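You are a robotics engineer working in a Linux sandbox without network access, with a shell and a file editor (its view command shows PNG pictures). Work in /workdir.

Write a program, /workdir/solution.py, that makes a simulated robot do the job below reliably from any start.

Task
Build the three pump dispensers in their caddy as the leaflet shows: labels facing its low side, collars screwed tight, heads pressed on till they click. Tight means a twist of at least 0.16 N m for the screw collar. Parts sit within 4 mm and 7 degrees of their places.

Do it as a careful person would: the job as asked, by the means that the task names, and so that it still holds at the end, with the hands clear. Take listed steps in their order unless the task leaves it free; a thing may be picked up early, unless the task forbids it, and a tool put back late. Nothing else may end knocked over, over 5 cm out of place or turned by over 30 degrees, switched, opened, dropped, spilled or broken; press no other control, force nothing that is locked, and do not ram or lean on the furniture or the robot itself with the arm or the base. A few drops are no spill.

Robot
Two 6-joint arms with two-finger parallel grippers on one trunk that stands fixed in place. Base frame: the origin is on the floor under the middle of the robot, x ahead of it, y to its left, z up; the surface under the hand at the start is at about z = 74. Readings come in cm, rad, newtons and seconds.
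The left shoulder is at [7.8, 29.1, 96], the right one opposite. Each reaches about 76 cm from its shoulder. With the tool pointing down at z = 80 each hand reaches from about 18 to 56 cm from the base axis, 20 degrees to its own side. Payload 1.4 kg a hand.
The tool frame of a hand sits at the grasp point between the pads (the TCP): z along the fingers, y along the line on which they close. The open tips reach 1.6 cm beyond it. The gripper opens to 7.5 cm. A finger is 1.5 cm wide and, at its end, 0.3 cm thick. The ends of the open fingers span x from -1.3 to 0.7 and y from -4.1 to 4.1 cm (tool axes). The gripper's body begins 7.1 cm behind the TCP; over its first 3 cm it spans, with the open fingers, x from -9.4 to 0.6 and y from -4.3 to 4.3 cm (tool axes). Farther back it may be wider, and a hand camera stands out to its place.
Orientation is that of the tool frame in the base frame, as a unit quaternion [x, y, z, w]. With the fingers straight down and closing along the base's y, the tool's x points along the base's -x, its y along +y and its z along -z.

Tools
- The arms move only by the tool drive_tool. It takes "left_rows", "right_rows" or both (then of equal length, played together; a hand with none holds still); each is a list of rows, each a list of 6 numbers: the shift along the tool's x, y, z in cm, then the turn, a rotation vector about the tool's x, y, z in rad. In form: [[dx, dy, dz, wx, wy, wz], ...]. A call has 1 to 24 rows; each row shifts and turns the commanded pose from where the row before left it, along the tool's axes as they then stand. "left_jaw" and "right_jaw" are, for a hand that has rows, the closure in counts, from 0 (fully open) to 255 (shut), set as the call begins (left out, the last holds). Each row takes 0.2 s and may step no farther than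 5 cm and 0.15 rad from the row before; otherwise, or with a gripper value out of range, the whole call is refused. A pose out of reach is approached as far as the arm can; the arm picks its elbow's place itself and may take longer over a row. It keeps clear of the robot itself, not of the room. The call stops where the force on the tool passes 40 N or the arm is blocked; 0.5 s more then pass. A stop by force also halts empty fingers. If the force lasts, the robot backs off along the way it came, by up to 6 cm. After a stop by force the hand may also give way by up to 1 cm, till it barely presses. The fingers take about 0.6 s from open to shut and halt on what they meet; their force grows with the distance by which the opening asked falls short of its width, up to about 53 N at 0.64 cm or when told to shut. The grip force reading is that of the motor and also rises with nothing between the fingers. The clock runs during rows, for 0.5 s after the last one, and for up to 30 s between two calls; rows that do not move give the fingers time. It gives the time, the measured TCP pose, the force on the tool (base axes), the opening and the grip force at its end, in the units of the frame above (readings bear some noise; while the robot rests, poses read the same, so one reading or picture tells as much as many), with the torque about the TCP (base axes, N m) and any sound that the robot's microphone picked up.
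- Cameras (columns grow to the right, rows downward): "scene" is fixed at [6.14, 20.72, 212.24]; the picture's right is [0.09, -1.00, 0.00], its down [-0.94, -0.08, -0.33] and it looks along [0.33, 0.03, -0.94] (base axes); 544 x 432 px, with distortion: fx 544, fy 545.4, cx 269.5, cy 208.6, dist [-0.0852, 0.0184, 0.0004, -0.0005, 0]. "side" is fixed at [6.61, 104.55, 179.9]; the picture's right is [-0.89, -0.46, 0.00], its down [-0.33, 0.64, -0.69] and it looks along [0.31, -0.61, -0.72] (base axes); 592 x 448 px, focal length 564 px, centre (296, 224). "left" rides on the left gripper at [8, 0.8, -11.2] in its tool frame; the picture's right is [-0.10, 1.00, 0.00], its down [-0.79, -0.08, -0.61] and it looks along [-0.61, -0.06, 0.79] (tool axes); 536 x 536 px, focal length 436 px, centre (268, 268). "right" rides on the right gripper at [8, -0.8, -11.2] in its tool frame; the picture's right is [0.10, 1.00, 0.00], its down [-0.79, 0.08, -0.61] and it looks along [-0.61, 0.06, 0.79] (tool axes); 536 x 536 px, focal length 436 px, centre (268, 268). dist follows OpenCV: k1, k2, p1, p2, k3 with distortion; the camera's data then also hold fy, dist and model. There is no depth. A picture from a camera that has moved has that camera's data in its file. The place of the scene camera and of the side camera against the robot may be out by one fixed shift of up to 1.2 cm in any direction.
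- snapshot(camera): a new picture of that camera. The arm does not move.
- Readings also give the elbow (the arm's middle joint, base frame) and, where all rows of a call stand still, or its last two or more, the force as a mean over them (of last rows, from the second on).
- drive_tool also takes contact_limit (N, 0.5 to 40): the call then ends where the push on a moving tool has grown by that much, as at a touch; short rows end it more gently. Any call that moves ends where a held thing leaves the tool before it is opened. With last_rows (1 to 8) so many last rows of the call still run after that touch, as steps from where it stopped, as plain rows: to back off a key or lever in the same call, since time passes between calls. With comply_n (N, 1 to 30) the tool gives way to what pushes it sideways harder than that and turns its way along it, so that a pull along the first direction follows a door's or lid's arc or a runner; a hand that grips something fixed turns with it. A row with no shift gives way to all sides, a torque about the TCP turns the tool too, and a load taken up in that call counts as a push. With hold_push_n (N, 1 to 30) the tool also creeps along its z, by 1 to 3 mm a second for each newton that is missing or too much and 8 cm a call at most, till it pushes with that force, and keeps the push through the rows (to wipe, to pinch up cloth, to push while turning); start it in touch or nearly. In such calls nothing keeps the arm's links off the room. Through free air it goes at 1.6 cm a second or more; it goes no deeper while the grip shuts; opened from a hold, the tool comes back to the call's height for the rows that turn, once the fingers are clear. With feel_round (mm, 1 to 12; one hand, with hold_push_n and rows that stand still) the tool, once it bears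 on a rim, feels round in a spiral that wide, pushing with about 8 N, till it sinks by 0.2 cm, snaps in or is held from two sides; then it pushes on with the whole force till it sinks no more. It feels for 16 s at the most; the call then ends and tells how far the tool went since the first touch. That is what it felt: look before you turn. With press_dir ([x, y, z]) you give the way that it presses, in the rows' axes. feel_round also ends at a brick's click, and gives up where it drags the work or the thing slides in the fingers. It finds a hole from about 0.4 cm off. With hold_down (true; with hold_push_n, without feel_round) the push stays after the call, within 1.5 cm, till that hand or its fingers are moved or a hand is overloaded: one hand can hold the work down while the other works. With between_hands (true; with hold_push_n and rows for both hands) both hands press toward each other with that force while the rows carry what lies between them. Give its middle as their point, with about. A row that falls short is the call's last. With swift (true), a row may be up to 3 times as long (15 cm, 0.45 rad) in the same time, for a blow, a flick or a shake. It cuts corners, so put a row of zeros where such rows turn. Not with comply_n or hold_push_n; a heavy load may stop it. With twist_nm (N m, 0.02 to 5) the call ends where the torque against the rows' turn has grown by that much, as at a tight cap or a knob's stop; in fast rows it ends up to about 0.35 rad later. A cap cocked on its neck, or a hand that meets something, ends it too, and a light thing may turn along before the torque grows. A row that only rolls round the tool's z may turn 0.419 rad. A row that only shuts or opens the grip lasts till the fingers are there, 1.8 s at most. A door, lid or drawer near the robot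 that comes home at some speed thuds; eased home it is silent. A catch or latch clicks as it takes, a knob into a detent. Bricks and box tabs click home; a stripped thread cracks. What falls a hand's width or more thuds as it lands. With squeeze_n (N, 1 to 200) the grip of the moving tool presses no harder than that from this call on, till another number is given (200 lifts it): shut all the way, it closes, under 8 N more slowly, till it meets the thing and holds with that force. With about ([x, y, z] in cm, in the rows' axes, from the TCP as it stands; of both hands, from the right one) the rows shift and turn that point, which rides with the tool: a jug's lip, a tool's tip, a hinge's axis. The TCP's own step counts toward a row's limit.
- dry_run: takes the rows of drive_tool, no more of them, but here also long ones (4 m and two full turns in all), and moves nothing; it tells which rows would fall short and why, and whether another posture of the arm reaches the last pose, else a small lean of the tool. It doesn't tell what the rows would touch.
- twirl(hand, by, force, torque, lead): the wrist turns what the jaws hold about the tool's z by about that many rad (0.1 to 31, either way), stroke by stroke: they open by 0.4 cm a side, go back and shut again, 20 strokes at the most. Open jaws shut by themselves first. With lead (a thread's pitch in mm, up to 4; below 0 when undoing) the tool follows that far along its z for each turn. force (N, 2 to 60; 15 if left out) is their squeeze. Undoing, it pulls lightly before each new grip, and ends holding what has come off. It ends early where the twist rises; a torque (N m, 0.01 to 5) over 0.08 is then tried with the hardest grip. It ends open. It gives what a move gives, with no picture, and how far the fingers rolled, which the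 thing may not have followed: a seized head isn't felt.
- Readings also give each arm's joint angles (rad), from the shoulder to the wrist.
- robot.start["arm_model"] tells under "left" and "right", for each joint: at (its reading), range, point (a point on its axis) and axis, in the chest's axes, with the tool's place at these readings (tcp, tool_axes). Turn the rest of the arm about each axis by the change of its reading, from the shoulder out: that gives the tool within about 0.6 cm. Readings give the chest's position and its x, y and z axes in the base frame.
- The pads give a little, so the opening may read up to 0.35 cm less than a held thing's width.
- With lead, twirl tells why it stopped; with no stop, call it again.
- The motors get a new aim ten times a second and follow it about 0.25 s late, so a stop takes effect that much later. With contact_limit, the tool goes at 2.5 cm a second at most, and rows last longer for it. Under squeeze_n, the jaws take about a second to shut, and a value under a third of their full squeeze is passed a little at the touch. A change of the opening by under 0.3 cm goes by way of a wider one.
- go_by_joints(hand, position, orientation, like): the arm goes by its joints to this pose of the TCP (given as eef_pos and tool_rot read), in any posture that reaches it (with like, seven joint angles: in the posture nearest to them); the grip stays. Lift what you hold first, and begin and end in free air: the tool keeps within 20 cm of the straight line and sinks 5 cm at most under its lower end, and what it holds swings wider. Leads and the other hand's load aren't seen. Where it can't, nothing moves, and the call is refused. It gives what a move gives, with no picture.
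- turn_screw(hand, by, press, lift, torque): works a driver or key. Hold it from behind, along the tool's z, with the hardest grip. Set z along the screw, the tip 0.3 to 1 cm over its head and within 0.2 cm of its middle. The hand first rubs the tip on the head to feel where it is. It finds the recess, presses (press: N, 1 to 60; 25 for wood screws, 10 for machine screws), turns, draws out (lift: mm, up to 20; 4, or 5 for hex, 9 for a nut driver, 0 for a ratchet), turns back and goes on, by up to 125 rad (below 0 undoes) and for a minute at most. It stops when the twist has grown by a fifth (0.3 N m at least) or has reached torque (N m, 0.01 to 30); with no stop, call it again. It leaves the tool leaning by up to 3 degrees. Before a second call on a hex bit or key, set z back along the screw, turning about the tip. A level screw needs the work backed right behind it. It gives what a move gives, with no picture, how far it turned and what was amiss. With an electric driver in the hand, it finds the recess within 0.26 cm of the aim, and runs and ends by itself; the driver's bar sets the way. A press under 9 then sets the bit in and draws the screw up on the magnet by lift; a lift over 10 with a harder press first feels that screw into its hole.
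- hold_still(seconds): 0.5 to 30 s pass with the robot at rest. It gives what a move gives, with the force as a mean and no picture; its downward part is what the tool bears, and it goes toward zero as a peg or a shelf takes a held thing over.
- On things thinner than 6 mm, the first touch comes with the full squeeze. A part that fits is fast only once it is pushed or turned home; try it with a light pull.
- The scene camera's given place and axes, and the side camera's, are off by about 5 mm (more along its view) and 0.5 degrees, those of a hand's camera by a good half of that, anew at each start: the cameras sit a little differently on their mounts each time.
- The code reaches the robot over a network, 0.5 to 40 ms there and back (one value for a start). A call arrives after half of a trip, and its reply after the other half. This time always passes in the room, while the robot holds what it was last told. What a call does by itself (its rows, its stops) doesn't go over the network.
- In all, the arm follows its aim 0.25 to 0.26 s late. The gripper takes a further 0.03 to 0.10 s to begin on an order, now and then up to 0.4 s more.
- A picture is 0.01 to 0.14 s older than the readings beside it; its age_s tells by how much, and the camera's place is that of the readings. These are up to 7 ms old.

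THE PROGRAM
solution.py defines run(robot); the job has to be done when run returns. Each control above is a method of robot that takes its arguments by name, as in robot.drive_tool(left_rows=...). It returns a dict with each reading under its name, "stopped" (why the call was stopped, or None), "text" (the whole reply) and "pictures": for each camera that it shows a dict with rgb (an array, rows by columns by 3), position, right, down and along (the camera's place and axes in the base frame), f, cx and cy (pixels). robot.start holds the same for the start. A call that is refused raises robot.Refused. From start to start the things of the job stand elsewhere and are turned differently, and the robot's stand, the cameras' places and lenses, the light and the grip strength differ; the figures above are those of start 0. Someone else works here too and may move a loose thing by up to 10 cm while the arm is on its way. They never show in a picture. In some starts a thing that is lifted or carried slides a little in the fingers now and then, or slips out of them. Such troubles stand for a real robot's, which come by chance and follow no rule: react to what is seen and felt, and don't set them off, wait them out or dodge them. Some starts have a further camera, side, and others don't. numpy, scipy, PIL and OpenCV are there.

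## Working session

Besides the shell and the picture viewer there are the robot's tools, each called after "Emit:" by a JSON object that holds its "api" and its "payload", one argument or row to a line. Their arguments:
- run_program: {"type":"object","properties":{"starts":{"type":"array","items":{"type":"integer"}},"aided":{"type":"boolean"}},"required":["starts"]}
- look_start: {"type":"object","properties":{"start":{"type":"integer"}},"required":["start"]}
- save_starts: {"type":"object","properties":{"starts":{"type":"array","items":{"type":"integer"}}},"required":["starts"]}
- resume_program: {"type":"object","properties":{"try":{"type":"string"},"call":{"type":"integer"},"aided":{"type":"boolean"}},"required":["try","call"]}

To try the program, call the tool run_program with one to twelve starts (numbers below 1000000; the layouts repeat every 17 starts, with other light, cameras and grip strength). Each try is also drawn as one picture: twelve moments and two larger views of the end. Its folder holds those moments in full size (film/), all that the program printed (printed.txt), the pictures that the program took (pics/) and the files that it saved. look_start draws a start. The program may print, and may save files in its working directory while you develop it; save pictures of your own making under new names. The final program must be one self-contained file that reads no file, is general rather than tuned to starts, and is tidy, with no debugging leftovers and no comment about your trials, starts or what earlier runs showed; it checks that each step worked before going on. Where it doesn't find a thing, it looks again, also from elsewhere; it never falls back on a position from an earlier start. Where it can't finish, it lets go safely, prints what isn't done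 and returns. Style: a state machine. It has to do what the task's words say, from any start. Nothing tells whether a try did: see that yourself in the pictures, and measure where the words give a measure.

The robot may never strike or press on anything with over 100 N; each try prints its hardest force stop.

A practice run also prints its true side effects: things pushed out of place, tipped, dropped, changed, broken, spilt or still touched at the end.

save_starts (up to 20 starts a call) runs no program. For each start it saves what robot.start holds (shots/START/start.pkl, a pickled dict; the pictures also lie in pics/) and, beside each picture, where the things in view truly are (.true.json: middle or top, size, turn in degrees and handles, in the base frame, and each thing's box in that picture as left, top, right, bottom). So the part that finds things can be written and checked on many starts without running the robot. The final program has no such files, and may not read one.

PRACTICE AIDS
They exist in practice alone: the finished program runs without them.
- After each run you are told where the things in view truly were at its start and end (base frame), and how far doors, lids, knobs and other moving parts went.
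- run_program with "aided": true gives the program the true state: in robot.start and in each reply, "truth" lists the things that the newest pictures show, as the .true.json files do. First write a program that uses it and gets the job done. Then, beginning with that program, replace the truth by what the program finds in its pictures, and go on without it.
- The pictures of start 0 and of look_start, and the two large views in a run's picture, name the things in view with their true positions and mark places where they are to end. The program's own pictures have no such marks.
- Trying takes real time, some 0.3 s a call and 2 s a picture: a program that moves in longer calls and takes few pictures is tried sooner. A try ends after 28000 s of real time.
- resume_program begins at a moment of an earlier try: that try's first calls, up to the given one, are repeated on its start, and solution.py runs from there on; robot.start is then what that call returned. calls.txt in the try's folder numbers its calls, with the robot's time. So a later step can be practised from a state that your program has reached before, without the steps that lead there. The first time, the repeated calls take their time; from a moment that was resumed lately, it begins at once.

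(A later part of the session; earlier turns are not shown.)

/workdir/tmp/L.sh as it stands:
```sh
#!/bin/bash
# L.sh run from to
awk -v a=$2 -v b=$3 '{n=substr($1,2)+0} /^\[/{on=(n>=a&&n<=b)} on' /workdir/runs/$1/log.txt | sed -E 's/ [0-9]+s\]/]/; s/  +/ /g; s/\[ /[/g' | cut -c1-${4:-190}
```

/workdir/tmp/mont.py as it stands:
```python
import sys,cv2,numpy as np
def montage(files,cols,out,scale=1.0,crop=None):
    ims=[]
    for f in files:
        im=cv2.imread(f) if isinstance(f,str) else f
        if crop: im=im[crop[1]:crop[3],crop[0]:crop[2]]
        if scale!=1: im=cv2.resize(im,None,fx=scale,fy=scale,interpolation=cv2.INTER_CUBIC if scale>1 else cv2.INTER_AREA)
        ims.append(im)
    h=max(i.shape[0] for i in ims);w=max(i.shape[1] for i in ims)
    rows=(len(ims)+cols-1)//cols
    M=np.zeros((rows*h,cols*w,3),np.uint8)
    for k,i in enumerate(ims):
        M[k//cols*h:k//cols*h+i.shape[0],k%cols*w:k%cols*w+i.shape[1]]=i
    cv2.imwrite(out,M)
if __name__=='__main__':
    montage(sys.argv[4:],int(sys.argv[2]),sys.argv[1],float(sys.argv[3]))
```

```bash
cd /workdir && bash tmp/L.sh 025_start55 258 283 230; echo; bash tmp/L.sh 025_start68 350 368 230
```

```text
[259] look left 0.1s pum0.84
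[259] pump true [47.8 40.3 98. ] yaw 9.0 tilt 0 err [-0.12 0.05 -0.1 ] dyaw -0.0 lean 0.2 Q0.84/1.90 inhand [0.03 -0. 0.06] [0.1 0.1 -0.3]
[259] green true [47.8 40.2 81.3] yaw -180.0 tilt 0 err [-0.04 0.18 -0. ] dyaw 0.1 lean 0.2
[261] look left 0.1s pum0.88
[261] pump true [47.9 40.3 96. ] yaw 9.0 tilt 0 err [-0.19 0.03 -0.11] dyaw -0.0 lean 0.3 Q0.88/1.90 inhand [0.03 -0. 0.06] [0.1 0.1 -0.3]
[261] green true [47.8 40.2 81.3] yaw -180.0 tilt 0 err [-0.04 0.18 -0. ] dyaw 0.1 lean 0.2
[261] == inspect pump of the green bottle 
[264] END 0.00 facing 0.38 scale 8 votes 4.0 table collar true [23.7 53. 75.1] yaw -132.0 tilt 0 err [-0.08 0.05 0.03] dyaw 0.0 lean 0.0
[264] look right 0.7s fin1.00 fin0.97 gre0.93 blu0.97 sea1.00 sea1.00 cad0.76 bro0.98 rac0.91 col1.00 pum0.56 pum0.68 MISS seal vgre4.0 vcad3.3
[264] pump true [47.9 40.4 96. ] yaw 9.0 tilt 0 err [-0.16 -0.12 -0.25] dyaw 0.0 lean 0.7 Q0.56/2.23 inhand [0.09 -0.02 0.25] [0.7 0.4 -0.2]
[264] green true [47.8 40.2 81.3] yaw -180.0 tilt 0 err [-0.07 0.28 -0. ] dyaw -0.2 lean 0.1
[266] == thread pump of the green bottle 
[268] settle 2 calls err 1.16 [-0.06 0.05 -0.21]
[269] st F [1.6, 0.5, 0.3] M [-0.04, 0.04, 0.03] lag [4 -28 23 -26 6 -14] open 1.36 off 0.31 8.36 
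[270] look left 0.1s sea1.00 pum0.85
[270] pump true [47.7 40.8 92.8] yaw 9.0 tilt 1 err [-0. 0.04 -0.05] dyaw 0.0 lean 1.4 Q0.85/1.56 inhand [-0. -0. 0.14] [-0.1 -0.4 -0.3]
[270] green true [47.8 40.3 81.3] yaw -180.0 tilt 1 err [-0.07 0.16 -0. ] dyaw -0.3 lean 0.1
[270] PRINT pump of the green bottle: it missed its way in
[270] pump true [47.7 40.8 92.8] yaw 9.0 tilt 1 err [-0. 0.04 -0.05] dyaw 0.0 lean 1.4
[270] == recover pump of the green bottle 
[272] == choose pump of the green bottle 
[272] == align pump of the green bottle 
[272] == check_seal pump of the green bottle 
[274] look left 0.1s gre0.92 sea0.97 sea0.41 rac1.00 pum0.90 vgre4.0
[274] pump true [43.5 46.9 92.3] yaw -35.0 tilt 8 err [-0.09 0.13 -0.14] dyaw 0.0 lean 7.7 Q0.90/1.89 inhand [-0. -0. 0.13] [-0.1 -0.2 -0.3]
[274] green true [47.8 40.3 81.3] yaw -180.0 tilt 0 err [-0.08 0.1 -0. ] dyaw -0.2 lean 0.1
[278] look left 0.1s gre0.86 blu0.81 sea0.42 sea1.00 cad0.92 bro0.77 hea0.94 pum0.85 vgre4.0
[278] pump true [42.6 36.4 94.1] yaw 76.0 tilt 42 err [-0.13 0.2 -0.16] dyaw 0.0 lean 41.7 Q0.85/1.89 inhand [0.01 -0. 0.11] [-0.1 -0.2 -0.2]
[278] green true [47.8 40.3 81.3] yaw -180.0 tilt 0 err [-0.07 0.08 -0. ] dyaw -0.1 lean 0.1
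[280] look left 0.1s gre0.95 bro0.94 pum0.90 MISS seal
[280] pump true [47.9 31. 90.5] yaw 17.0 tilt 2 err [-0.1 -0.04 -0.1 ] dyaw 0.0 lean 2.2 Q0.90/1.89 inhand [0.01 -0. 0.11] [-0.1 -0.1 -0.2]
[280] green true [47.8 40.3 81.3] yaw -180.0 tilt 0 err [-0.07 0.08 -0. ] dyaw -0.0 lean 0.1
[282] look left 0.2s gre0.78 sea0.97 cad0.98 bro0.79 rac0.99 pum0.85 pum0.90 pum0.75 MISS seal
[282] pump true [36.2 33.5 94.8] yaw -36.0 tilt 5 err [-0.12 0.09 -0.11] dyaw -0.0 lean 4.6 Q0.90/1.89 inhand [0.01 -0. 0.11] [-0.1 -0.1 -0.2]
[282] green true [47.8 40.3 81.3] yaw -180.0 tilt 0 err [-0.07 0.09 -0. ] dyaw 0.1 lean 0.1
[282] PRINT pump of the green bottle: got no clear view of the seal
[282] pump true [36.2 33.5 94.8] yaw -36.0 tilt 5 err [-0.12 0.09 -0.11] dyaw -0.0 lean 4.6
[282] == recover pump of the green bottle 
[282] == choose pump of the green bottle 
[282] == put_aside seal of the green bottle 
[282] == align seal of the green bottle 

[352] look right 0.1s gre0.92 blu0.97 sea1.00 sea1.00 sea1.00 bro0.84 pum0.75
[352] pump true [47.5 42.1 96.5] yaw -89.0 tilt 0 err [-0.56 -0.08 -0.07] dyaw -0.0 lean 0.1 Q0.75/0.54 inhand [0.07 -0. 0.06] [0.2 0.3 0. ]
[352] green true [47.1 41.9 81.3] yaw 101.0 tilt 0 err [-0.59 -0.16 0.01] dyaw -0.6 lean 0.1
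[355] == thread pump of the green bottle 
[359] settle 4 calls err 1.05 [0.01 0.01 -0.01]
[360] st F [1.6, 0.4, 0.3] M [-0.02, 0.06, 0.02] lag [0 -25 13 -17 -15 -11] open 1.37 off 0.67 9.05 
[361] look left 0.1s blu0.74 sea1.00 sea1.00 bro1.00 rac0.93 pum0.84
[361] pump true [47.5 42.1 93.4] yaw -89.0 tilt 1 err [-0.63 -0.13 -0.03] dyaw -0.0 lean 0.8 Q0.84/1.88 inhand [0.01 -0.01 -0. ] [0.5 0.4 0.1]
[361] green true [47.1 41.9 81.3] yaw 101.0 tilt 0 err [-0.57 -0.1 0.01] dyaw -0.7 lean 0.1
[361] PRINT pump of the green bottle: it missed its way in
[361] pump true [47.5 42.1 93.4] yaw -89.0 tilt 1 err [-0.63 -0.13 -0.03] dyaw -0.0 lean 0.8
[361] == recover pump of the green bottle 
[363] TEXT None ['heard: thud']
[363] == choose pump of the green bottle 
[363] == align pump of the green bottle 
[363] == check_seal pump of the green bottle 
[365] look left 0.1s gre0.94 sea1.00 cad0.91 bro0.95 pum0.97 MISS seal
[365] pump true [41.9 48.1 92.3] yaw -62.0 tilt 18 err [-0.45 -0.12 -0.08] dyaw 0.0 lean 18.5 Q0.97/1.89 inhand [0.01 -0.01 -0.01] [0.5 0.5 0.1]
[365] green true [47.1 41.9 81.3] yaw 101.0 tilt 0 err [-0.6 -0.09 0.01] dyaw -0.8 lean 0.1
[367] look left 0.1s gre0.91 cad0.83 bro1.00 pum0.96 MISS seal
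[367] pump true [39.2 40.2 93.5] yaw 5.0 tilt 30 err [-0.49 -0.04 -0.08] dyaw 0.0 lean 30.3 Q0.96/1.87 inhand [0. -0.01 -0.01] [0.5 0.5 0.1]
[367] green true [47.1 41.9 81.3] yaw 101.0 tilt 0 err [-0.6 -0.09 0.01] dyaw -0.5 lean 0.1
[367] PRINT pump of the green bottle: got no clear view of the seal
[367] pump true [39.2 40.2 93.5] yaw 5.0 tilt 30 err [-0.49 -0.04 -0.08] dyaw 0.0 lean 30.3
[367] == recover pump of the green bottle 
[367] == choose pump of the green bottle 
[367] == put_aside seal of the green bottle 
[367] == align seal of the green bottle 
```

```bash
cd /workdir && cat src/p5_world.py | sed -n 1,330p
```

```text
# ------------------------------------------------------------------------------------- world

KINDS = ('green', 'blue', 'seal', 'caddy', 'brown', 'rack', 'collar', 'head', 'pump', 'leaflet')
ON_TABLE = spread(1., .01, .001, .2)
FALLEN, PROPPED = spread(1., .05, .04, .2), spread(1., 1., .15, .2)
IN_HAND = np.array([.08, .02, .08, .006, .008, .02])
SURE = 4.


def best_first(offers):
    return sorted(offers, key=lambda offer: -offer[0])


def distance_to(things, points):
    """Distance from points to the nearest of some things."""
    return np.min([np.full(len(points), 99.)] + [piece.distance(apply(inverse(thing.T), points))
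                   for thing in things for piece in thing.shape.blocks], 0)


class Sighting:
    """The part of a thing's outline that a picture should show."""

    def __init__(self, thing, points, normals, share):
        self.thing, self.points, self.normals, self.share = thing, points, normals, share


class Scenery:
    """Bodies and arms as they stand before one camera, to tell what hides what."""

    def __init__(self, view, bodies, arms, x):
        self.view = view
        self.pieces = [(body, piece, T) for body in bodies for T in [body.at(x)]
                       for piece in body.shape.pieces]
        self.middles = np.array([apply(T, piece.middle) for _, piece, T in self.pieces]) - view.p
        self.radii = np.array([piece.radius for _, piece, _ in self.pieces]) + .12
        self.balls = np.reshape([arm.balls[0] for arm in arms], (-1, 3)) - view.p
        self.ball_radii = np.ravel([arm.balls[1] for arm in arms])

    def mask(self, border):
        """Pixels that show the bodies, the arms or the picture's rim."""
        view = self.view
        mask = np.ones(view.size[::-1], np.float32)
        mask[1:-1, 1:-1] = 0
        for _, piece, T in self.pieces:
            corners = apply(T, piece.points)
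            if view.depth(corners).min() > .5:
                pixels = np.clip(view.project(corners), -9999, 9999).astype(np.int32)
                cv2.fillConvexPoly(mask, cv2.convexHull(pixels), 1)
        for centre, radius in zip(self.balls + view.p, self.ball_radii):
            if view.depth(centre) > radius:
                pixel = tuple(int(v) for v in view.project(centre))
                cv2.circle(mask, pixel, int(radius * view.scale(centre)), 1, -1)
        return cv2.dilate(mask, np.ones((2 * border + 1,) * 2))

    def hides(self, points, colour, owner=None):
        """Which points lie out of view, behind another body or before one of their own colour."""
        rays = points - self.view.p
        lengths = (rays * rays).sum(1)[:, None]
        along = np.clip(rays @ self.balls.T / lengths, 0, 1)
        miss = (self.balls ** 2).sum(1) - 2 * along * (rays @ self.balls.T) + along ** 2 * lengths
        bad = (miss < self.ball_radii ** 2).any(1) | ~self.view.inside(self.view.project(points))
        miss = (self.middles ** 2).sum(1) - np.maximum(rays @ self.middles.T, 0) ** 2 / lengths
        for k in np.flatnonzero((miss < self.radii ** 2).any(0)):
            body, piece, T = self.pieces[k]
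            if body is not owner:
                entry = piece.hit((self.view.p - T[:3, 3]) @ T[:3, :3], rays @ T[:3, :3], .12)
                bad |= entry < (np.inf if body.shape.colour == colour else 1)
        return bad


class Study:
    """Fits the outlines of all known things to one picture."""

    def __init__(self, world, name, picture):
        self.world, self.picture, self.camera = world, picture, world.cameras[name]
        self.x, self.P = world.belief.x, world.belief.P
        self.qualities, self.firmness, self.shares = {}, {}, {}
        self.photo = Photo(picture['rgb'], self.table_colour(name), name in SIDES)

    @property
    def view(self):
        return View(self.picture, self.camera.at(self.x))

    @property
    def bodies(self):
        return self.world.bodies(self.camera)

    @property
    def clear(self):
        """The things that show. A sliver of a small part isn't enough to believe in it."""
        return [thing for thing, quality in self.qualities.items() if quality > .45 and (
            thing.confirmed or thing.kind not in SMALL or quality * self.shares.get(thing, 1) > .5)]

    @property
    def missing(self):
        return [thing for thing, share in self.shares.items()
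                if share > .6 and self.qualities.get(thing, 0) < .35]

    def scenery(self, bodies):
        arms = [tool for tool in self.world.tools.values() if tool is not self.camera.parent]
        return Scenery(self.view, bodies, arms, self.x)

    def table_colour(self, name):
        """The commonest colour where the picture should show the table round the parts."""
        view = self.view
        columns, rows = grid(np.arange(4, view.size[0], 10), np.arange(4, view.size[1], 10))
        spots = view.on_level(np.c_[columns, rows], TABLE)
        anchors = [t.p for t in self.world.things if t.located and t.root() is t]
        near = norm(spots[:, None] - np.array(anchors or [(42, 5, TABLE), (42, 40, TABLE)]), axis=2)
        use = (near.min(1) < 20) & (self.scenery(self.bodies).mask(3)[rows, columns] == 0)
        if use.sum() > 40 or name not in self.world.table_colours:
            pixels = self.picture['rgb'][rows, columns]
            self.world.table_colours[name] = commonest_colour(pixels[use] if use.any() else pixels)
        return self.world.table_colours[name]

    def sight(self, things):
        view, scenery, sightings = self.view, self.scenery(self.bodies), []
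        for thing in things:
            T = thing.at(self.x)
            middle = apply(T, thing.shape.middle)
            scale = view.scale(middle)
            if view.depth(middle) < 3 or not view.inside(view.project(middle),
                                                         -1.5 * thing.shape.radius * scale):
                continue
            points, normals = outline(thing.shape, T, view, np.clip(.12 * scale, 1., 3.))
            shown = ~scenery.hides(apply(T, points), thing.shape.colour, thing)
            if thing.kind == 'finger':
                shown &= points[:, 2] > -4.5
            if shown.sum() >= min(40, max(12, .35 * len(shown))):
                share = shown.mean() * (1.5 if thing.kind == 'seal' and thing.fitted else 1)
                share = max(share, shown.sum() / 100 * (thing.kind == 'pump'))
                sightings.append(Sighting(thing, points[shown], normals[shown], share))
        return sightings

    def measure(self, sighting):
        """View, Jacobian, points in the base frame and slopes of a sighting at the present state."""
        (T, J), (eye, J_eye) = sighting.thing.frame(self.x), self.camera.frame(self.x)
        view, points = View(self.picture, eye), apply(T, sighting.points)
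        return view, J - J_eye, points, view.slopes(points, sighting.normals)

    def roughly(self, sighting, blocked):
        """Searches for an outline as far off as it may be, and moves the state toward it."""
        thing = sighting.thing
        view, J, points, _ = self.measure(sighting)
        middle = points.mean(0)
        rows = view.slopes(np.array([middle, middle]), np.eye(2))
        slack = 1.5 + .15 * view.scale(middle)
        doubt = rows @ J @ self.P @ J.T @ rows.T + slack ** 2 * np.eye(2)
        window = min(3.5 * math.sqrt(np.linalg.eigvalsh(doubt)[1]), 90)
        shifts, scores = self.photo.search(thing.shape.colour, view.project(points), sighting.normals,
                                           window, 0 * blocked if thing.kind == 'finger' else blocked)
        odds = np.einsum('ij,jk,ik->i', shifts, np.linalg.inv(doubt), shifts)
        best = (scores - .008 * odds).argmax()
        if scores[best] < .25:
            return False
        strengths, ways = np.linalg.eigh(sighting.normals.T @ sighting.normals / len(points))
        weights = np.minimum(4 * strengths, 1) ** 2 / (slack + window / 14) ** 2
        evidence = Evidence([(J, ways.T @ rows, ways.T @ shifts[best], weights)])
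        self.x, self.P = evidence.fuse(self.x, self.P, self.x)
        return True

    def finely(self, sightings, reaches):
        """One round of the fit to the edges, from the state that was known before the picture."""
        groups, scales = [], []
        for sighting, reach in zip(sightings, reaches):
            view, J, points, rows = self.measure(sighting)
            errors, clear = self.photo.edges(sighting.thing.shape.colour, view.project(points),
                                             sighting.normals, reach)
            noise = math.hypot(.4, .03 * view.scale(points.mean(0)))
            agreeing = (clear > .3) & (abs(errors) < 2 * noise)
            chance = .2 * (sighting.thing.shape.colour in self.photo.glossy)
            self.qualities[sighting.thing] = (agreeing.mean() - chance) / (1 - chance)
            across = (sighting.normals @ np.linalg.eigh(sighting.normals.T @ sighting.normals)[1]) ** 2
            self.firmness[sighting.thing] = (agreeing @ across / across.sum(0)).min()
            groups.append((J, rows, errors, clear * min(1., 30 / len(points)) / noise ** 2))
            scales.append(max(.6 * reach, 2 * noise))
        around = self.x
        for narrowing in (1., .7, .5):
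            weighed = []
            for (J, rows, errors, weights), scale in zip(groups, scales):
                left = (errors - rows @ (J @ (self.x - around))) / (narrowing * scale)
                weighed.append((J, rows, errors, weights / (1 + left ** 2) ** 2))
            belief = self.world.belief
            self.x, self.P = Evidence(weighed, BLEED).fuse(belief.x, belief.P, around)

    def match(self):
        """Fits all that the picture should show."""
        belief, tool = self.world.belief, self.camera.parent
        self.x, self.P, self.qualities, self.firmness = belief.x, belief.P, {}, {}
        hand = [tool.palm, *tool.fingers.values()] if tool else []
        things = [t for t in self.world.things if t.located and t.kind != 'leaflet']
        if tool and tool.opening > 1.5 and not any(t.parent is tool for t in things):
            things = hand[1:] + things
        blocked = self.scenery(hand or [self.world.trunk]).mask(3)
        expected = self.sight(things)
        self.shares = {s.thing: s.share for s in expected}
        found = [s.thing for s in expected if self.roughly(s, blocked)]
        for _ in range(3):
            sightings = self.sight(found)
            if not sightings:
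                break
            reaches = []
            for sighting in sightings:
                _, J, _, rows = self.measure(sighting)
                doubt = np.einsum('ij,jk,ik->i', rows, J @ self.P @ J.T, rows).max()
                reaches.append(np.clip(2 * math.sqrt(doubt), 4, 12))
            while max(reaches) > 4:
                self.finely(sightings, reaches)
                reaches = np.maximum(.6 * np.array(reaches), 4)
            self.finely(sightings, reaches)
            sightings = self.sight(found) or sightings
            self.qualities = {}
            for _ in range(2):
                self.finely(sightings, [2.5] * len(sightings))
            found = [s.thing for s in sightings if self.qualities[s.thing] > .35]
            if len(found) == len(sightings):
                return
        if not found:
            self.x, self.P, self.qualities = belief.x, belief.P, {}

    def reconsider(self, part):
        """Takes a part to have slid in the fingers, or in its place, if it then fits better."""
        belief, faint = self.world.belief, part.shape.colour == 'white'
        for slide, swing in ((1.5, 0), (1, 1), (3, 3)):
            firm = self.firmness.get(part, 0)
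            if firm > (.65 if faint else .8):
                return
            if swing and part.kind in SMALL and self.qualities.get(part, 0) > .55:
                return
            before = belief.P.copy(), self.x, self.P, self.qualities, self.firmness
            part.unsettle(slide, swing)
            self.match()
            if self.firmness.get(part, 0) < max(firm + (.2 if faint else .15), .5):
                belief.P, self.x, self.P, self.qualities, self.firmness = before
            elif swing:
                return
            else:
                belief.x, belief.P = self.x, self.P

    # ---- what the outline alone doesn't tell

    def label_vote(self, bottle):
        """Above 0 if the faces that should bear labels are light in the middle, and no others."""
        view, scenery, vote = self.view, self.scenery(self.bodies), 0.
        x, z = grid(np.linspace(-1.1, 1.1, 5), (3.3, 4.7, 5.4, 6.1, 6.9, 7.6, 8.8))
        for face in range(4):
            T = bottle.at(self.x) @ standing((0, 0, 0), face * math.pi / 2)
            points = apply(T, np.c_[x, 0 * x - 2.55, z])
            ray = points.mean(0) - view.p
            facing = T[:3, 1] @ ray / norm(ray)
            if facing > .2 and not scenery.hides(points, None, bottle).any():
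                light = sample(self.photo.light, view.project(points)).reshape(5, -1).mean(0)
                contrast = math.log(light[1:-1].mean() / light[[0, -1]].mean())
                weight = min(facing * view.scale(points.mean(0)) / 3, 1.5)
                vote += (-1) ** face * weight * np.clip((contrast - .3) / .2, -1, 1)
        return vote

    def end_vote(self, collar):
        """Above 0 if the end in sight is as it should be: a broad ring on top, else a thin rim."""
        view, T = self.view, collar.at(self.x)
        ray = view.p - apply(T, collar.shape.middle)
        facing = T[:3, 2] @ ray / norm(ray)
        z = collar.shape.height * (facing > 0)
        rings = np.array([apply(T, ring(z, radius)) for radius in (.6, 1.04, 1.38)])
        shown = ~self.scenery(self.bodies).hides(rings[2], None, collar)
        if shown.mean() < .5:
            return 0.
        light = np.log(sample(self.photo.light, view.project(rings)) + .02)
        hole, rim = np.median(abs(np.diff(light[:, shown], axis=0)), axis=1)
        weight = ramp(abs(facing) * view.scale(T[:3, 3]), 5, 12)
        return np.sign(facing) * weight * np.clip(math.log((hole + .03) / (rim + .03)) - .6, -1, 1)

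    def attitude_vote(self, part):
        """Above 0 if a part fits better as it rests than in any other way. Gives that way too."""
        T, scenery = part.at(self.x), self.scenery([b for b in self.bodies if b is not part])
        pixel, rivals = self.view.project(apply(T, part.shape.middle)), [(0., None)]
        for quality, other in self.fits(part.kind, pixel, scenery, scenery.mask(1)):
            _, across, along = np.diag(T.T @ other)[:3]
            if (abs(along) if part.kind == 'collar' else along) < .97 or (
                    part.kind == 'head' and across < 0 and abs(T[2, 2]) < .9):
                rivals.append((quality, other))
        quality, rival = best_first(rivals)[0]
        return (self.settle(part.shape, T, scenery, not part.shape.rests(T))[0] - quality) / .15, rival

    def fills(self, thing):
        """Whether a thing's colour shows all over its place, be its outline clear or not."""
        piece = thing.shape.pieces[0]
        points = apply(thing.at(self.x), piece.middle + .7 * (piece.points - piece.middle))
        shown = ~self.scenery(self.bodies).hides(points, None, thing)
        colours = sample(self.photo.map(thing.shape.colour), self.view.project(points))
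        return colours.ravel() @ shown > .9 * shown.sum()

    def side_vote(self, caddy):
        """Above 0 if the caddy fits better as it is than turned round."""
        scenery = self.scenery([b for b in self.bodies if b is not caddy])
        kept, turned = (self.settle(caddy.shape, caddy.at(self.x) @ standing((0, 0, 0), yaw), scenery)[0]
                        for yaw in (0, math.pi))
        return (kept - turned) / .15 if min(kept, turned) > .1 else 0.

    def nozzle_scores(self, head, yaws):
        """How well a dark bar with two sharp edges shows at each turn, and if it should show."""
        view, T = self.view, head.at(self.x)
        bars = np.linspace((0, -1.8, 1.66), (0, -4, 1.6), 10) @ np.swapaxes(turn(2, yaws), 1, 2)
        eye, points = apply(inverse(T), view.p), bars.reshape(-1, 3)
        shown = ~self.scenery(self.bodies).hides(apply(T, points), 'dark', head)
        for piece in head.shape.pieces[:2]:
            shown &= np.isinf(piece.hit(eye, points - eye, .15))
        shown, pixels = shown.reshape(len(yaws), -1), view.project(apply(T, bars))
        across = (pixels[:, -1:] - pixels[:, :1])[..., ::-1] * (1, -1)
        across /= norm(across, axis=2, keepdims=True) + 1e-9
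        widths = np.linspace(.3, .51, 4)[:, None, None, None] * view.scale(T[:3, 3])
        outer, inner = (sample(self.photo.light, [pixels + side * (widths + step) * across
                                                  for side in (1, -1)]) + .05 for step in (1.5, -1.5))
        bar = ramp((outer / inner).max(1).min(0), 1.1, 1.5) * sample(self.photo.map('dark'), pixels)
        return (shown * bar).sum(1) / np.maximum(shown.sum(1), 4), shown.sum(1) > 5

    def find_nozzle(self, head):
        """Turns a head the way in which its nozzle shows. Tells if it did."""
        yaws = wrap(np.radians(np.arange(0, 360, 2)))
        scores, shown = self.nozzle_scores(head, yaws)
        if scores.max() < .55:
            head.votes = float(self.qualities.get(head, 0) > .8) if shown[0] else head.votes
            return False
        best = yaws[(scores - .02 * abs(yaws)).argmax()]
        peak = np.maximum(scores - .6 * scores.max(), 0) * (abs(wrap(yaws - best)) < .3)
        yaw, head.votes = best + peak @ wrap(yaws - best) / peak.sum(), 1.
        if abs(yaw) > .06:
            head.spin(yaw, .1)
        return abs(yaw) > .06
```

```bash
cd /workdir && cat src/p5_world.py | sed -n 330,630p
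```

```text
    def fit(self):
        """Matches the outlines, and once more if a close view shows a head turned otherwise."""
        self.match()
        heads = [t for t in self.shares if t.kind == 'head' and not isinstance(t.root(), Tool)]
        if self.camera.parent and any([self.find_nozzle(head) for head in heads]):
            self.match()

    # ---- things that aren't where they were, or were never seen

    def settle(self, shape, T, scenery, propped=False):
        """Fits a shape that rests on the table, or on anything if propped. Gives quality and pose."""
        view, quality = self.view, 0.
        scale, free = view.scale(T[:3, 3]), np.array([1, 1, propped, propped, propped, 1])
        for reach in np.maximum(np.array([1, .8, .6, .3] * propped + [.5, .2, 0]) * scale, 2):
            points, normals = outline(shape, T, view, np.clip(.15 * scale, 1., 4.))
            points, middle = apply(T, points), apply(T, shape.middle)
            shown = ~scenery.hides(points, shape.colour)
            if shown.sum() < max(12, .45 * len(shown)):
                return 0., T
            points, normals, share = points[shown], normals[shown], shown.mean()
            pixels = view.project(points)
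            errors, clear = self.photo.edges(shape.colour, pixels, normals, reach)
            rows = view.slopes(points, normals) @ twist_rows(EYE, middle) * free
            weights = clear / (1 + (errors / (.6 * reach)) ** 2) ** 2
            damping = np.diag([1, 1, 1, 20, 20, 20]) * (1 + propped * scale)
            step = np.linalg.solve((rows.T * weights) @ rows + damping, rows.T @ (weights * errors))
            T = pose(rotation(step[3:]), middle + step[:3]) @ shift(-middle) @ T
            noise = math.hypot(.4, .03 * scale)
            agreeing = clear * np.exp(-((errors - rows @ step) / (2 * noise)) ** 2)
            ground = sample(self.photo.map('table'), pixels + normals * (2.5 + .4 * scale)).mean()
            quality = agreeing.mean() * ramp(ground + .2 * propped, .05, .25) * ramp(share, 0, .7)
        return quality - .04 * (T[2, 2] < .9) - .08 * propped, T

    def guesses(self, shape, fall, pixel, blocked, lift=0.):
        """Scores and poses of the likeliest ways for a shape in one attitude to cover a patch."""
        view, found = self.view, []
        centre = view.on_level(pixel, apply(shape.resting(UP, 0, fall), shape.middle)[2] + lift)
        if not 15 < norm(centre[:2]) < 115:
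            return []
        window = (.5 + .35 * shape.radius) * view.scale(centre)
        period = shape.period if abs(fall[2, 2]) > .99 else 2 * math.pi
        for yaw in np.arange(0, period or .1, math.pi / 12):
            T = shift(lift * UP) @ shape.resting(centre, yaw, fall)
            points, normals = outline(shape, T, view, 1 + window / 14)
            if len(points):
                shifts, scores = self.photo.search(shape.colour, view.project(apply(T, points)),
                                                   normals, window, blocked)
                moved = view.on_level(pixel + shifts[scores.argmax()], centre[2]) - centre
                found.append((scores.max(), shift(moved) @ T))
        return [guess for guess in best_first(found)[:2] if guess[0] > .25]

    def propped_fits(self, shape, falls, pixel, scenery, blocked, props):
        """Qualities and poses of a part that leans or lies on one of the props."""
        if distance_to(props, self.view.on_level(pixel, TABLE + 4)[None]) > shape.radius + 2:
            return []
        starts = best_first(guess for fall in falls + shape.props for lift in (.5, 4)
                            for guess in self.guesses(shape, fall, pixel, blocked, lift))
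        fits = [self.settle(shape, T, scenery, True) for _, T in starts[:6]]
        return [(quality, T) for quality, T in fits for points in [apply(T, shape.points)]
                if points[:, 2].min() > TABLE - 1.5 and distance_to(props, points).min() < 3]

    def fits(self, kind, pixel, scenery, blocked):
        """Qualities and poses of the ways in which a thing may explain a patch of its colour."""
        world, shape = self.world, SHAPES[kind]
        tumbled = kind in world.tumbled and bool(shape.falls)
        props = [t for t in world.things if t.located and t.kind not in (kind, 'leaflet')
                 and (t.fitted or t.kind not in SMALL) and not isinstance(t.parent, Tool)]
        falls = [EYE] * (kind != 'pump') + shape.falls * tumbled
        starts = [T for fall in falls for _, T in self.guesses(shape, fall, pixel, blocked)]
        starts += [T @ AMBIGUITIES[kind] for T in starts[:1] if kind == 'caddy']
        solids = [t for t in props if kind in SMALL and not t.doubted]
        fits = [(quality, T) for quality, T in (self.settle(shape, T, scenery) for T in starts)
                if distance_to(solids, apply(T, shape.points)).min() > -.8]
        if tumbled and self.camera.parent and all(quality < .75 for quality, _ in fits):
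            fits += self.propped_fits(shape, falls, pixel, scenery, blocked, props)
        return [(quality, T) for quality, T in fits if self.camera.parent or not any(
            kind == seen and norm(T[:3, 3] - spot) < 2.5 for seen, spot in world.mirages)]

    def overrules(self, thing, T, quality):
        """Whether a pose that was found anew replaces the one that a thing had."""
        if not thing.located:
            return True
        before = self.qualities.get(thing, 0)
        if thing.confirmed and not self.camera.parent:
            return norm(thing.middle - apply(T, thing.shape.middle)) > 2 and before < .5
        return quality > before + .05 and (
            before < .5 or thing.kind == 'head' and gap(thing.T, T)[1] > .4)

    def patches(self, shape, blocked):
        """Middles of the patches of a shape's colour that are about its size, the largest first."""
        view = self.view
        mask = ((self.photo.map(shape.colour) > .5) & (blocked == 0)).astype(np.uint8)
        mask = cv2.morphologyEx(mask, cv2.MORPH_CLOSE, np.ones((3, 3)))
        _, _, stats, pixels = cv2.connectedComponentsWithStats(mask)
        for area, pixel in best_first(zip(stats[1:, 4], pixels[1:]))[:16]:
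            scale = view.scale(view.on_level(pixel, TABLE + max(shape.middle[2], 1)))
            if shape.radius * scale > 3.5 and .15 < area / scale ** 2 / shape.area < 5:
                yield tuple(pixel)

    def discover(self):
        """Looks for parts that the fit doesn't explain. Tells if it placed any.

        Parts may touch each other, so what is left of a patch is looked at again.
        """
        world, changed = self.world, False
        kept = {t for t in self.bodies if t.root() is not t or t.kind in ('leaflet', 'trunk')
                or self.qualities.get(t, 0) > .8}
        for kinds in (('green',), ('blue',), ('caddy',), ('rack',), ('brown',), ('seal',),
                      ('collar', 'head'), ('pump',)):
            tried, count = set(), 0
            while count < len(kept) and any(t not in kept for t in world.things if t.kind in kinds):
                scenery = self.scenery([b for b in self.bodies if b in kept
                                        or b.kind not in kinds and self.qualities.get(b, 0) > .5])
                blocked, count = scenery.mask(1), len(kept)
                for pixel in [p for p in self.patches(SHAPES[kinds[0]], blocked) if p not in tried]:
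                    tried.add(pixel)
                    fits = best_first((*fit, kind) for kind in kinds
                                      for fit in self.fits(kind, np.array(pixel), scenery, blocked))
                    quality, T, kind = fits[0] if fits else (0, None, None)
                    thing = quality > .5 and world.owner(kind, T, kept, self.qualities)
                    if thing and self.overrules(thing, T, quality):
                        world.stand(thing, T)
                        self.x[thing.cells], self.qualities[thing], changed = 0, quality, True
                    if thing:
                        kept.add(thing)
        return changed

    def find_leaflet(self):
        """The leaflet is the board of paper whose lower edges border on the table."""
        view, table = self.view, self.photo.map('table')
        rise = np.array([0, .507, .862])
        marks = [((x, 0, 0), rise, (0, -1.5, 0)) for x in np.linspace(-20, 20, 14)]
        marks += [(side * 21.2 * EYE[0] + up * rise, -side * EYE[0], 1.8 * side * EYE[0])
                  for side in (1, -1) for up in (1, 3, 5, 7, 9, 11, 13)]
        edge, inward, outward = (np.array(column, float) for column in zip(*marks))
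        paper = cv2.dilate(cv2.blur(self.photo.map('paper'), (3, 3)), np.ones((3, 3)))
        x, y = grid(np.arange(0, 100.), np.arange(-60, 100.))
        spots = np.c_[x, y, 0 * x + TABLE][np.hypot(x, y) > 50]
        pixels = view.project(spots)[None]
        rim = np.prod([sample(cv2.blur(m, (9, 9)), pixels)[0] for m in (paper, table)], 0)
        spots, best = spots[(rim > .1) & view.inside(pixels[0])], (0, None)
        for yaw in np.radians(np.arange(-170, -9, 3)) if len(spots) else ():
            inner, outer = (view.project(spots[:, None] + points @ turn(2, yaw).T)
                            for points in (edge + inward, edge + outward))
            found = sample(paper, inner) * sample(table, outer) * view.inside(outer)
            scores = found[:, :14].mean(1) * found[:, 14:].mean(1)
            if scores.max() > best[0]:
                best = scores.max(), standing(spots[scores.argmax()], yaw)
        return best


class World:
    """All that is known of the room."""

    def __init__(self, robot):
        self.robot, self.belief = robot, Belief()
        self.tools = {side: Tool(self.belief, side) for side in SIDES}
        self.things = [Thing(self.belief, kind) for kind in KINDS
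                       for _ in range(3 if kind in ('seal', 'pump', 'collar', 'head') else 1)]
        self.trunk = Thing(self.belief, 'trunk', TRUNK)
        self.trunk.located = True
        self.cameras, self.table_colours, self.leaflet_score = {}, {}, .25
        self.tumbled, self.footprints, self.mirages, self.let_go = set(), [], [], None
        for name, picture in robot.start['pictures'].items():
            axes = np.array([picture['right'], picture['down'], picture['along']], float).T
            left, _, right = np.linalg.svd(axes)
            T, parent = pose(left @ right, picture['position']), self.tools.get(name)
            if parent:
                T = inverse(read_pose(robot.start, name)) @ T
            deviations = [.35, .2, .4, .006, .006, .006] if parent else [.9] * 3 + [.01] * 3
            self.cameras[name] = Node(self.belief, parent, T, np.array(deviations))

    def all(self, kind):
        return [t for t in self.things if t.kind == kind]

    def one(self, kind):
        return self.all(kind)[0]

    def bodies(self, camera):
        """All that may hide something from this camera."""
        hands = [b for tool in self.tools.values() for b in (tool.palm, *tool.fingers.values())]
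        lenses = [tool.lens for tool in self.tools.values() if tool is not camera.parent]
        return [t for t in self.things if t.located] + hands + lenses + [self.trunk]

    def owner(self, kind, T, taken, qualities):
        """Which thing of this kind most likely is the one seen at T."""
        def rank(thing):
            if not thing.located:
                return 20
            away = norm(thing.middle - apply(T, thing.shape.middle))
            if away > 2.5 and qualities.get(thing, 0) > .5:
                return math.inf
            return away if away < 2.5 or thing.doubted else 20 + away if away < 13 else math.inf
        free = [t for t in self.all(kind) if t not in taken and rank(t) < math.inf]
        return min(free, key=rank, default=None)

    def question(self, thing):
        """Forgets how a thing faces and, if it may have tumbled, how it rests."""
        upright = thing.kind not in self.tumbled
        thing.votes = SURE * (upright and thing.kind == 'collar')
        thing.poise = float(upright or not thing.shape.falls)

    def stand(self, thing, T):
        """Takes a thing to rest on the table at T, in place of whatever was thought there."""
        middle = apply(T, thing.shape.middle)
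        for other in self.things:
            if other.located and other.root() is other and norm(other.middle - middle) < 1.8:
                other.located = False
        if not any(other.located and other.parent is thing for other in self.things):
            self.question(thing)
        elif gap(thing.T, T)[1] > math.pi / 2:
            T = T @ standing((0, 0, 0), math.pi)
        flat = ON_TABLE if abs(T[2, 2]) > .99 else FALLEN
        thing.put(None, T, flat if thing.shape.rests(T) else PROPPED)
        thing.confirmed, thing.viewpoints = False, thing.viewpoints[-2:]
        if thing.kind == 'rack':
            for pump, x in zip(self.all('pump'), RACK_HOLES):
                if not pump.located and 'pump' not in self.tumbled:
                    pump.put(thing, shift((x, 0, RACK_TOP)), spread(.08, .02, .008, 0))

    def take(self, part, tool, grip):
        """The pads centre a part and set its axis square to the line on which they close."""
        held = inverse(tool.T) @ part.T
        axis, middle = held[:3, 2], apply(held, apply(grip, PAD))
        squared = pose(rotation(np.cross(axis, axis * (1, 0, 1))), middle * (1, 0, 1))
        part.put(tool, squared @ shift(-middle) @ held, IN_HAND)

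    def lose(self, thing):
        """Gives up a thing's place. From now on its kind may lie on the table in any way."""
        self.mirages += [(thing.kind, thing.p)] * (not thing.confirmed)
        thing.attach(None, np.zeros(6))
        thing.located = thing.fitted = False
        self.tumbled.add(thing.kind)

    def look(self, name, picture=None, seek=False):
        """Takes a picture and learns from it. Gives the study that was made of it.

        It seeks things anew if told to, or if a hand's camera misses one that it should show.
        """
        picture = picture or self.robot.snapshot(camera=name)['pictures'][name]
        study = Study(self, name, picture)
        study.fit()
        for thing in study.shares:
            if thing.kind != 'finger' and (isinstance(thing.parent, Tool) or thing is self.let_go):
                study.reconsider(thing)
        if name not in SIDES and self.leaflet_score < .5:
            score, T = study.find_leaflet()
            if score > self.leaflet_score:
                self.leaflet_score = score
                self.one('leaflet').put(None, T, np.zeros(6))
        if (seek or any(t.root() is t for t in study.missing)) and study.discover():
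            study.fit()
        self.belief.x, self.belief.P = study.x, study.P
        for thing in study.missing:
            thing.doubted |= name in SIDES or thing.root() is thing
        for thing in study.clear:
            thing.doubted &= name not in SIDES and thing.root() is not thing
            if name in SIDES:
                self.confirm(thing, study)
        return study

    def confirm(self, thing, study):
        """Notes what a close view tells beyond a thing's pose."""
        if thing.root() is thing and not thing.confirmed and thing.kind != 'leaflet':
            self.footprints += list(apply(thing.T, thing.shape.points[::5])[:, :2])
        thing.confirmed = True
        if thing.poise < 1 and not thing.parent:
            vote, rival = study.attitude_vote(thing)
            poise = thing.poise + min(vote + .25, 1 if thing.shape.rests(thing.T) else .5)
            if poise < 0 and rival is not None:
                self.stand(thing, rival)
                thing.poise, thing.doubted = -poise, True
                return
            thing.poise = poise
        if thing.kind in AMBIGUITIES and thing.votes < SURE:
            vote = {'caddy': study.side_vote, 'collar': study.end_vote}.get(thing.kind, study.label_vote)
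            thing.votes += vote(thing)
            if thing.votes < 0:
                thing.anchor, thing.votes = thing.anchor @ AMBIGUITIES[thing.kind], -thing.votes
                if isinstance(thing.parent, Tool):
                    raise Setback('the %s in the hand faces another way' % thing.kind)


def read_pose(reply, side):
    R = Rotation.from_quat(reply[side + '_tool_rot']).as_matrix()
    return pose(R, reply[side + '_eef_pos'])


def read_joints(reply, side):
    return np.delete(np.array(reply[side + '_joint angles'], float), 2)
```

```bash
cd /workdir && grep -n "class Thing" -A95 src/p4_belief.py; sed -n 41,135p src/p7_plans.py; cat tmp/ck.py
```

```text
104:class Thing(Node):
105-    """Something that can be seen, hide other things and be in the way.
106-
107-    It is confirmed once a hand's camera has seen it, and doubted while it isn't where it should
108-    be. votes counts the evidence that its labels, its low side, its open end or its nozzle face
109-    as thought, and poise the evidence that it rests on the table in the way that is thought.
110-    """
111-
112-    def __init__(self, belief, kind, shape=None):
113-        super().__init__(belief)
114-        self.kind, self.shape = kind, shape or SHAPES[kind]
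115-        self.located = self.confirmed = self.doubted = self.fitted = False
116-        self.votes, self.poise, self.viewpoints, self.failures, self.errands = 0., 1., [], 0, 0
117-
118-    @property
119-    def middle(self):
120-        return apply(self.T, self.shape.middle)
121-
122-    @property
123-    def ambiguous(self):
124-        return (self.poise < 1 and not self.parent
125-                or self.votes < 1 and self.kind in (*AMBIGUITIES, 'head'))
126-
127-    def put(self, parent, T, deviations):
128-        super().put(parent, T, deviations)
129-        self.located, self.doubted = True, False
130-
131-    def unsettle(self, slide, swing):
132-        """Doubts its pose: it may be cocked in its place, or have sunk or swung in the fingers."""
133-        if not isinstance(self.parent, Tool):
134-            lean = .07 * swing / math.sqrt(self.shape.radius)
135-            return self.loosen(spread(.1 * slide, .2 * slide, lean, .03 * swing))
136-        down, lever = self.parent.T[2, :3] * (1, 0, 1) * slide, self.local()[:3, 3] - PAD
137-        ways = [(*.25 * down, 0, 0, 0), (*.07 * np.cross(EYE[1], down), 0, 0, 0)]
138-        ways += [(*np.cross(spin, lever), *spin) for spin in swing * EYE[:2] * [[.025], [.06]]]
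139-        self.belief.P[self.cells, self.cells] += np.transpose(ways) @ np.array(ways)
140-
141-    def spin(self, angle, doubt=0.):
142-        """Turns it about its own axis."""
143-        self.anchor = self.anchor @ standing((0, 0, 0), angle)
144-        way = np.r_[0, 0, 0, doubt * self.anchor[:3, 2]]
145-        self.belief.P[self.cells, self.cells] += np.outer(way, way)
146-
147-    def attach(self, parent, deviations):
148-        """Changes the parent and leaves the thing where it is."""
149-        self.put(parent, inverse(parent.T) @ self.T if parent else self.T, deviations)
150-
151-
152-class Tool:
153-    """The true pose of a hand: its joints' readings and a learnt model of their errors."""
154-
155-    MIDDLE = np.array([.5, .3, 1.5, 1.1, 1.57, 0])
156-    DRIFT = np.array([1.5, 1.5, 1.5, 2., 2., 2.5]) * 1e-3
157-    # Means and deviations in mrad: offset, gain, bow, sag, backlash and wind-up of each joint.
158-    MEANS = np.array([[0] * 6, [0] * 6, [0] * 6, [0, .8, 1.1, 8, 20, 0], [0, 0, 0, 1.8, .6, 0],
159-                      [-2.5, -.7, -.2, -1, -1.8, -1.8]])
160-    DEVIATIONS = np.array([[12, 12, 12, 40, 40, 50], [7] * 6, [7] * 6, [0, 2, 3, 8, 8, 8],
161-                           [0, 0, 1, 1.5, 1.5, 1.5], [1] * 6])
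162-
163-    def __init__(self, belief, side):
164-        self.belief, self.side, self.sign = belief, side, SIDES[side]
165-        self.cells = belief.allot(self.DEVIATIONS.ravel() * 1e-3, self.MEANS.ravel() * 1e-3)
166-        self.drift = belief.allot(self.DRIFT)
167-        self.base = Node(belief, None, pose(turn(1, -.012), base_of(self.sign)),
168-                         np.array([.7, .5, .5, .008, .01, .008]))
169-        self.fingers = {side: Thing(belief, 'finger', FINGERS[side]) for side in FINGERS}
170-        self.palm, self.lens = Thing(belief, 'palm', PALM), Thing(belief, 'lens', LENS)
171-        for body in (self.palm, self.lens):
172-            body.put(self, np.eye(4), np.zeros(6))
173-        self.q = self.opening = self.terms = self.cache = self.balls = None
174-
175-    def update(self, q, lag, opening):
176-        if self.q is not None:
177-            kept = math.exp(-norm(q - self.q) / .8)
178-            self.belief.fade(self.drift, kept, self.DRIFT * math.sqrt(1 - kept ** 2))
179-        self.q, self.opening, self.cache = q, opening, None
180-        strain = lag - np.clip(lag, -1.3 * FRICTION, 1.3 * FRICTION)
181-        load = weight_torques(self.sign, q) - STIFFNESS * strain
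182-        self.terms = np.array([np.ones(6), np.sin(q - self.MIDDLE), 1 - np.cos(q - self.MIDDLE),
183-                               load, np.tanh(load / [1, .1, .1, .05, .03, .01]),
184-                               np.tanh(lag / .006)])
185-        self.balls = self.arm_balls(q)
186-        for side, finger in self.fingers.items():
187-            finger.put(self, shift((0, side * opening / 2, 0)), np.array([0, .008, 0, 0, 0, 0]))
188-
189-    def errors(self, x):
190-        """The joints' errors at this posture, and what carries the ideal arm onto the true one."""
191-        offsets = (x[self.cells].reshape(6, 6) * self.terms).sum(0) + x[self.drift]
192-        return offsets, self.base.local(x) @ shift(-base_of(self.sign))
193-
194-    def frame(self, x):
195-        key = x[self.cells.start:self.base.cells.stop].tobytes()
196-        if self.cache is None or self.cache[0] != key:
197-            offsets, carry = self.errors(x)
198-            R, p = links(self.sign, self.q + offsets)
199-            axes = joint_axes(self.sign, R) @ carry[:3, :3].T
class Plan(NamedTuple):
    """One carry or drag of a part. grip is the pose of the tool in the frame of the part."""
    cost: float
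    arm: Arm = None
    part: Thing = None
    grip: np.ndarray = None
    place: Place = None


def cheapest(plans):
    return min([Plan(math.inf), *plans], key=lambda plan: plan.cost)


def beside_nozzle(kind, headings):
    """1 where the fingers close across a head's nozzle, and 0 where they close along it."""
    return abs(np.sin(headings)) if kind == 'head' else 1.


def grips(kind, headings, tilts):
    """Poses of the tool in the frame of a part. Fingers under a head's nozzle take its skirt."""
    R, spec = tool_axes(headings, tilts), PARTS[kind]
    tip = .55 * abs(np.cos(tilts)) + .56 * abs(np.sin(tilts))
    height = np.where(abs(tilts) < 2.2, spec.floor + tip, spec.ceiling - tip)
    height = np.where(beside_nozzle(kind, headings) > .6, height, np.maximum(-np.cos(tilts) / 2, 0))
    return pose(R, np.multiply.outer(height, UP) - R @ PAD)


def raised(T, height):
    return shift(height * UP) @ T


def withdrawn(T):
    """The pose from which the hand comes to a grip, and to which it leaves."""
    return raised(T, 1.5) @ shift((0, 0, -4))


def lift_of(part):
    """The rise that frees a part from where it rests."""
    return PARTS[part.kind].entry + 1.3 if isinstance(part.parent, Thing) else HOVER


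def awkwardness(room, poses, opening, allowed=True, margin=.8, loads=()):
    """Cost of each column of tool poses: infinite if one of them is out of reach or not free."""
    hand = hand_balls(opening, loads)
    hand[:, 3] -= ramp(hand[:, 2], -4, -1)
    cost = np.where(allowed & (poses[0][..., 2, 2] < .2), 0., np.inf)
    for T in poses:
        rows = np.isfinite(cost)
        q = room.tool.joints_for(T[rows])
        gaps = room.clearance(q, hand)
        cramped = ramp(np.minimum(q - LOWEST, HIGHEST - q), .35, 0)
        here = (cramped ** 2).sum(1) + 3 * ramp(q[:, 2], .9, .3) ** 2 + 2 * ramp(gaps, 2.5, .1) ** 2
        free = (gaps > margin) & within_limits(q, .06)
        cost[rows] = np.where(free, np.maximum(cost[rows], here), np.inf)
    return cost


def grip_costs(arm, part, T, lift, spare, ignore, allowed=True):
    """Cost of each heading and tilt for a part at T, with room to come, go and lift it."""
    T = T @ grips(part.kind, HEADINGS, TILTS)
    slant, beside = abs(T[..., 2, 1]), beside_nozzle(part.kind, HEADINGS)
    allowed = allowed & (slant < .5) & ((beside > .6) | (TILTS < -.9) | (TILTS > 1.55))
    cost = awkwardness(Room(arm, ignore, False), [T, withdrawn(T), raised(T, lift)],
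                       PARTS[part.kind].width + spare, allowed)
    return cost + 3 * slant + 2.5 * ramp(beside, .95, .6) ** 2


def pick_costs(arm, part):
    """Cost of each grip on a part where it is. One that is in a hand keeps the grip it has."""
    if not isinstance(part.parent, Tool):
        misgiving = part.failures * arm.random.uniform(1, 3, HEADINGS.shape)
        return grip_costs(arm, part, part.T, lift_of(part), WIDE, []) + misgiving
    likeness = np.einsum('htij,ji->ht', tool_axes(HEADINGS, TILTS), part.local()[:3, :3])
    return np.where((likeness == likeness.max()) & (part.parent is arm.tool), 0., np.inf)


def place_costs(arm, part, place, allowed=True):
    """Cost of each grip for putting a part in a place."""
    cost = grip_costs(arm, part, place.T, place.entry + HOVER, NARROW, [part], allowed)
    if place.anchor:
        return cost + 3 * (TILTS - .1) ** 2
    return cost + np.interp(place.T[2, 2], (.4, .5, .9, .92, .99), (8, 30, 30, 4, 0))


def fitting_costs(arm, part, place):
    """The same, but more where the tilt can't be a bit off, as after a slide in the fingers."""
    cost = place_costs(arm, part, place)
    return cost + 2 * np.isinf(np.roll(cost, 1, 1) + np.roll(cost, -1, 1))


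def best_carry(arm, part, picks, place, places):
    """The cheapest grip that serves at the start and at the place, in any turn that looks alike."""
    count = len(HEADINGS)
    turns = [0] if part.kind == 'head' else [0, count // 2] if part.kind in COLOURS else range(count)
    costs = np.array([picks + np.roll(places, -k, 0) for k in turns])
from lib import *
import gzip
class Called(Exception): pass
class Proxy:
    class Refused(Exception): pass
    def __getattr__(s,name):
        if name.startswith('__'): raise AttributeError(name)
        def call(**k): raise Called(name)
        return call
class U(pickle.Unpickler):
    def find_class(s,m,n): return Proxy if n=='Proxy' else getattr(S,n) if hasattr(S,n) and not m.startswith(('numpy','builtins','scipy')) else super().find_class(m,n)
def load(run,n): return U(gzip.open(sorted(glob.glob(f'/workdir/runs/{run}/c{n:04d}_*.pkl'))[-1])).load()
```

```bash
cd /workdir && ls runs/025_start42/o02[45]* runs/025_start42/o08[012]* runs/025_start55/o02[78]* | tr '\n' ' '; python tmp/mont.py /tmp/m.png 4 0.8 runs/025_start42/o0247_left.jpg runs/025_start42/o0249_left.jpg runs/025_start42/o0811_left.jpg runs/025_start42/o0813_left.jpg runs/025_start55/o0274_left.jpg runs/025_start55/o0278_left.jpg runs/025_start55/o0280_left.jpg runs/025_start55/o0282_left.jpg
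```

```text
runs/025_start42/o0243_left.jpg runs/025_start42/o0247_left.jpg runs/025_start42/o0249_left.jpg runs/025_start42/o0251_left.jpg runs/025_start42/o0253_left.jpg runs/025_start42/o0255_left.jpg runs/025_start42/o0258_right.jpg runs/025_start42/o0807_left.jpg runs/025_start42/o0811_left.jpg runs/025_start42/o0815_right.jpg runs/025_start42/o0819_left.jpg runs/025_start42/o0823_right.jpg runs/025_start42/o0828_left.jpg runs/025_start55/o0270_left.jpg runs/025_start55/o0274_left.jpg runs/025_start55/o0278_left.jpg runs/025_start55/o0280_left.jpg runs/025_start55/o0282_left.jpg runs/025_start55/o0284_left.jpg runs/025_start55/o0286_left.jpg runs/025_start55/o0288_left.jpg [ WARN:0@0.018] global loadsave.cpp:275 findDecoder imread_('runs/025_start42/o0813_left.jpg'): can't open/read file: check file path/integrity
Traceback (most recent call last):
  File "/workdir/tmp/mont.py", line 16, in <module>
    montage(sys.argv[4:],int(sys.argv[2]),sys.argv[1],float(sys.argv[3]))
    ~~~~~~~^^^^^^^^^^^^^^^^^^^^^^^^^^^^^^^^^^^^^^^^^^^^^^^^^^^^^^^^^^^^^^
  File "/workdir/tmp/mont.py", line 7, in montage
    if scale!=1: im=cv2.resize(im,None,fx=scale,fy=scale,interpolation=cv2.INTER_CUBIC if scale>1 else cv2.INTER_AREA)
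                    ~~~~~~~~~~^^^^^^^^^^^^^^^^^^^^^^^^^^^^^^^^^^^^^^^^^^^^^^^^^^^^^^^^^^^^^^^^^^^^^^^^^^^^^^^^^^^^^^^^
cv2.error: OpenCV(4.12.0) /io/opencv/modules/imgproc/src/resize.cpp:4208: error: (-215:Assertion failed) !ssize.empty() in function 'resize'
```

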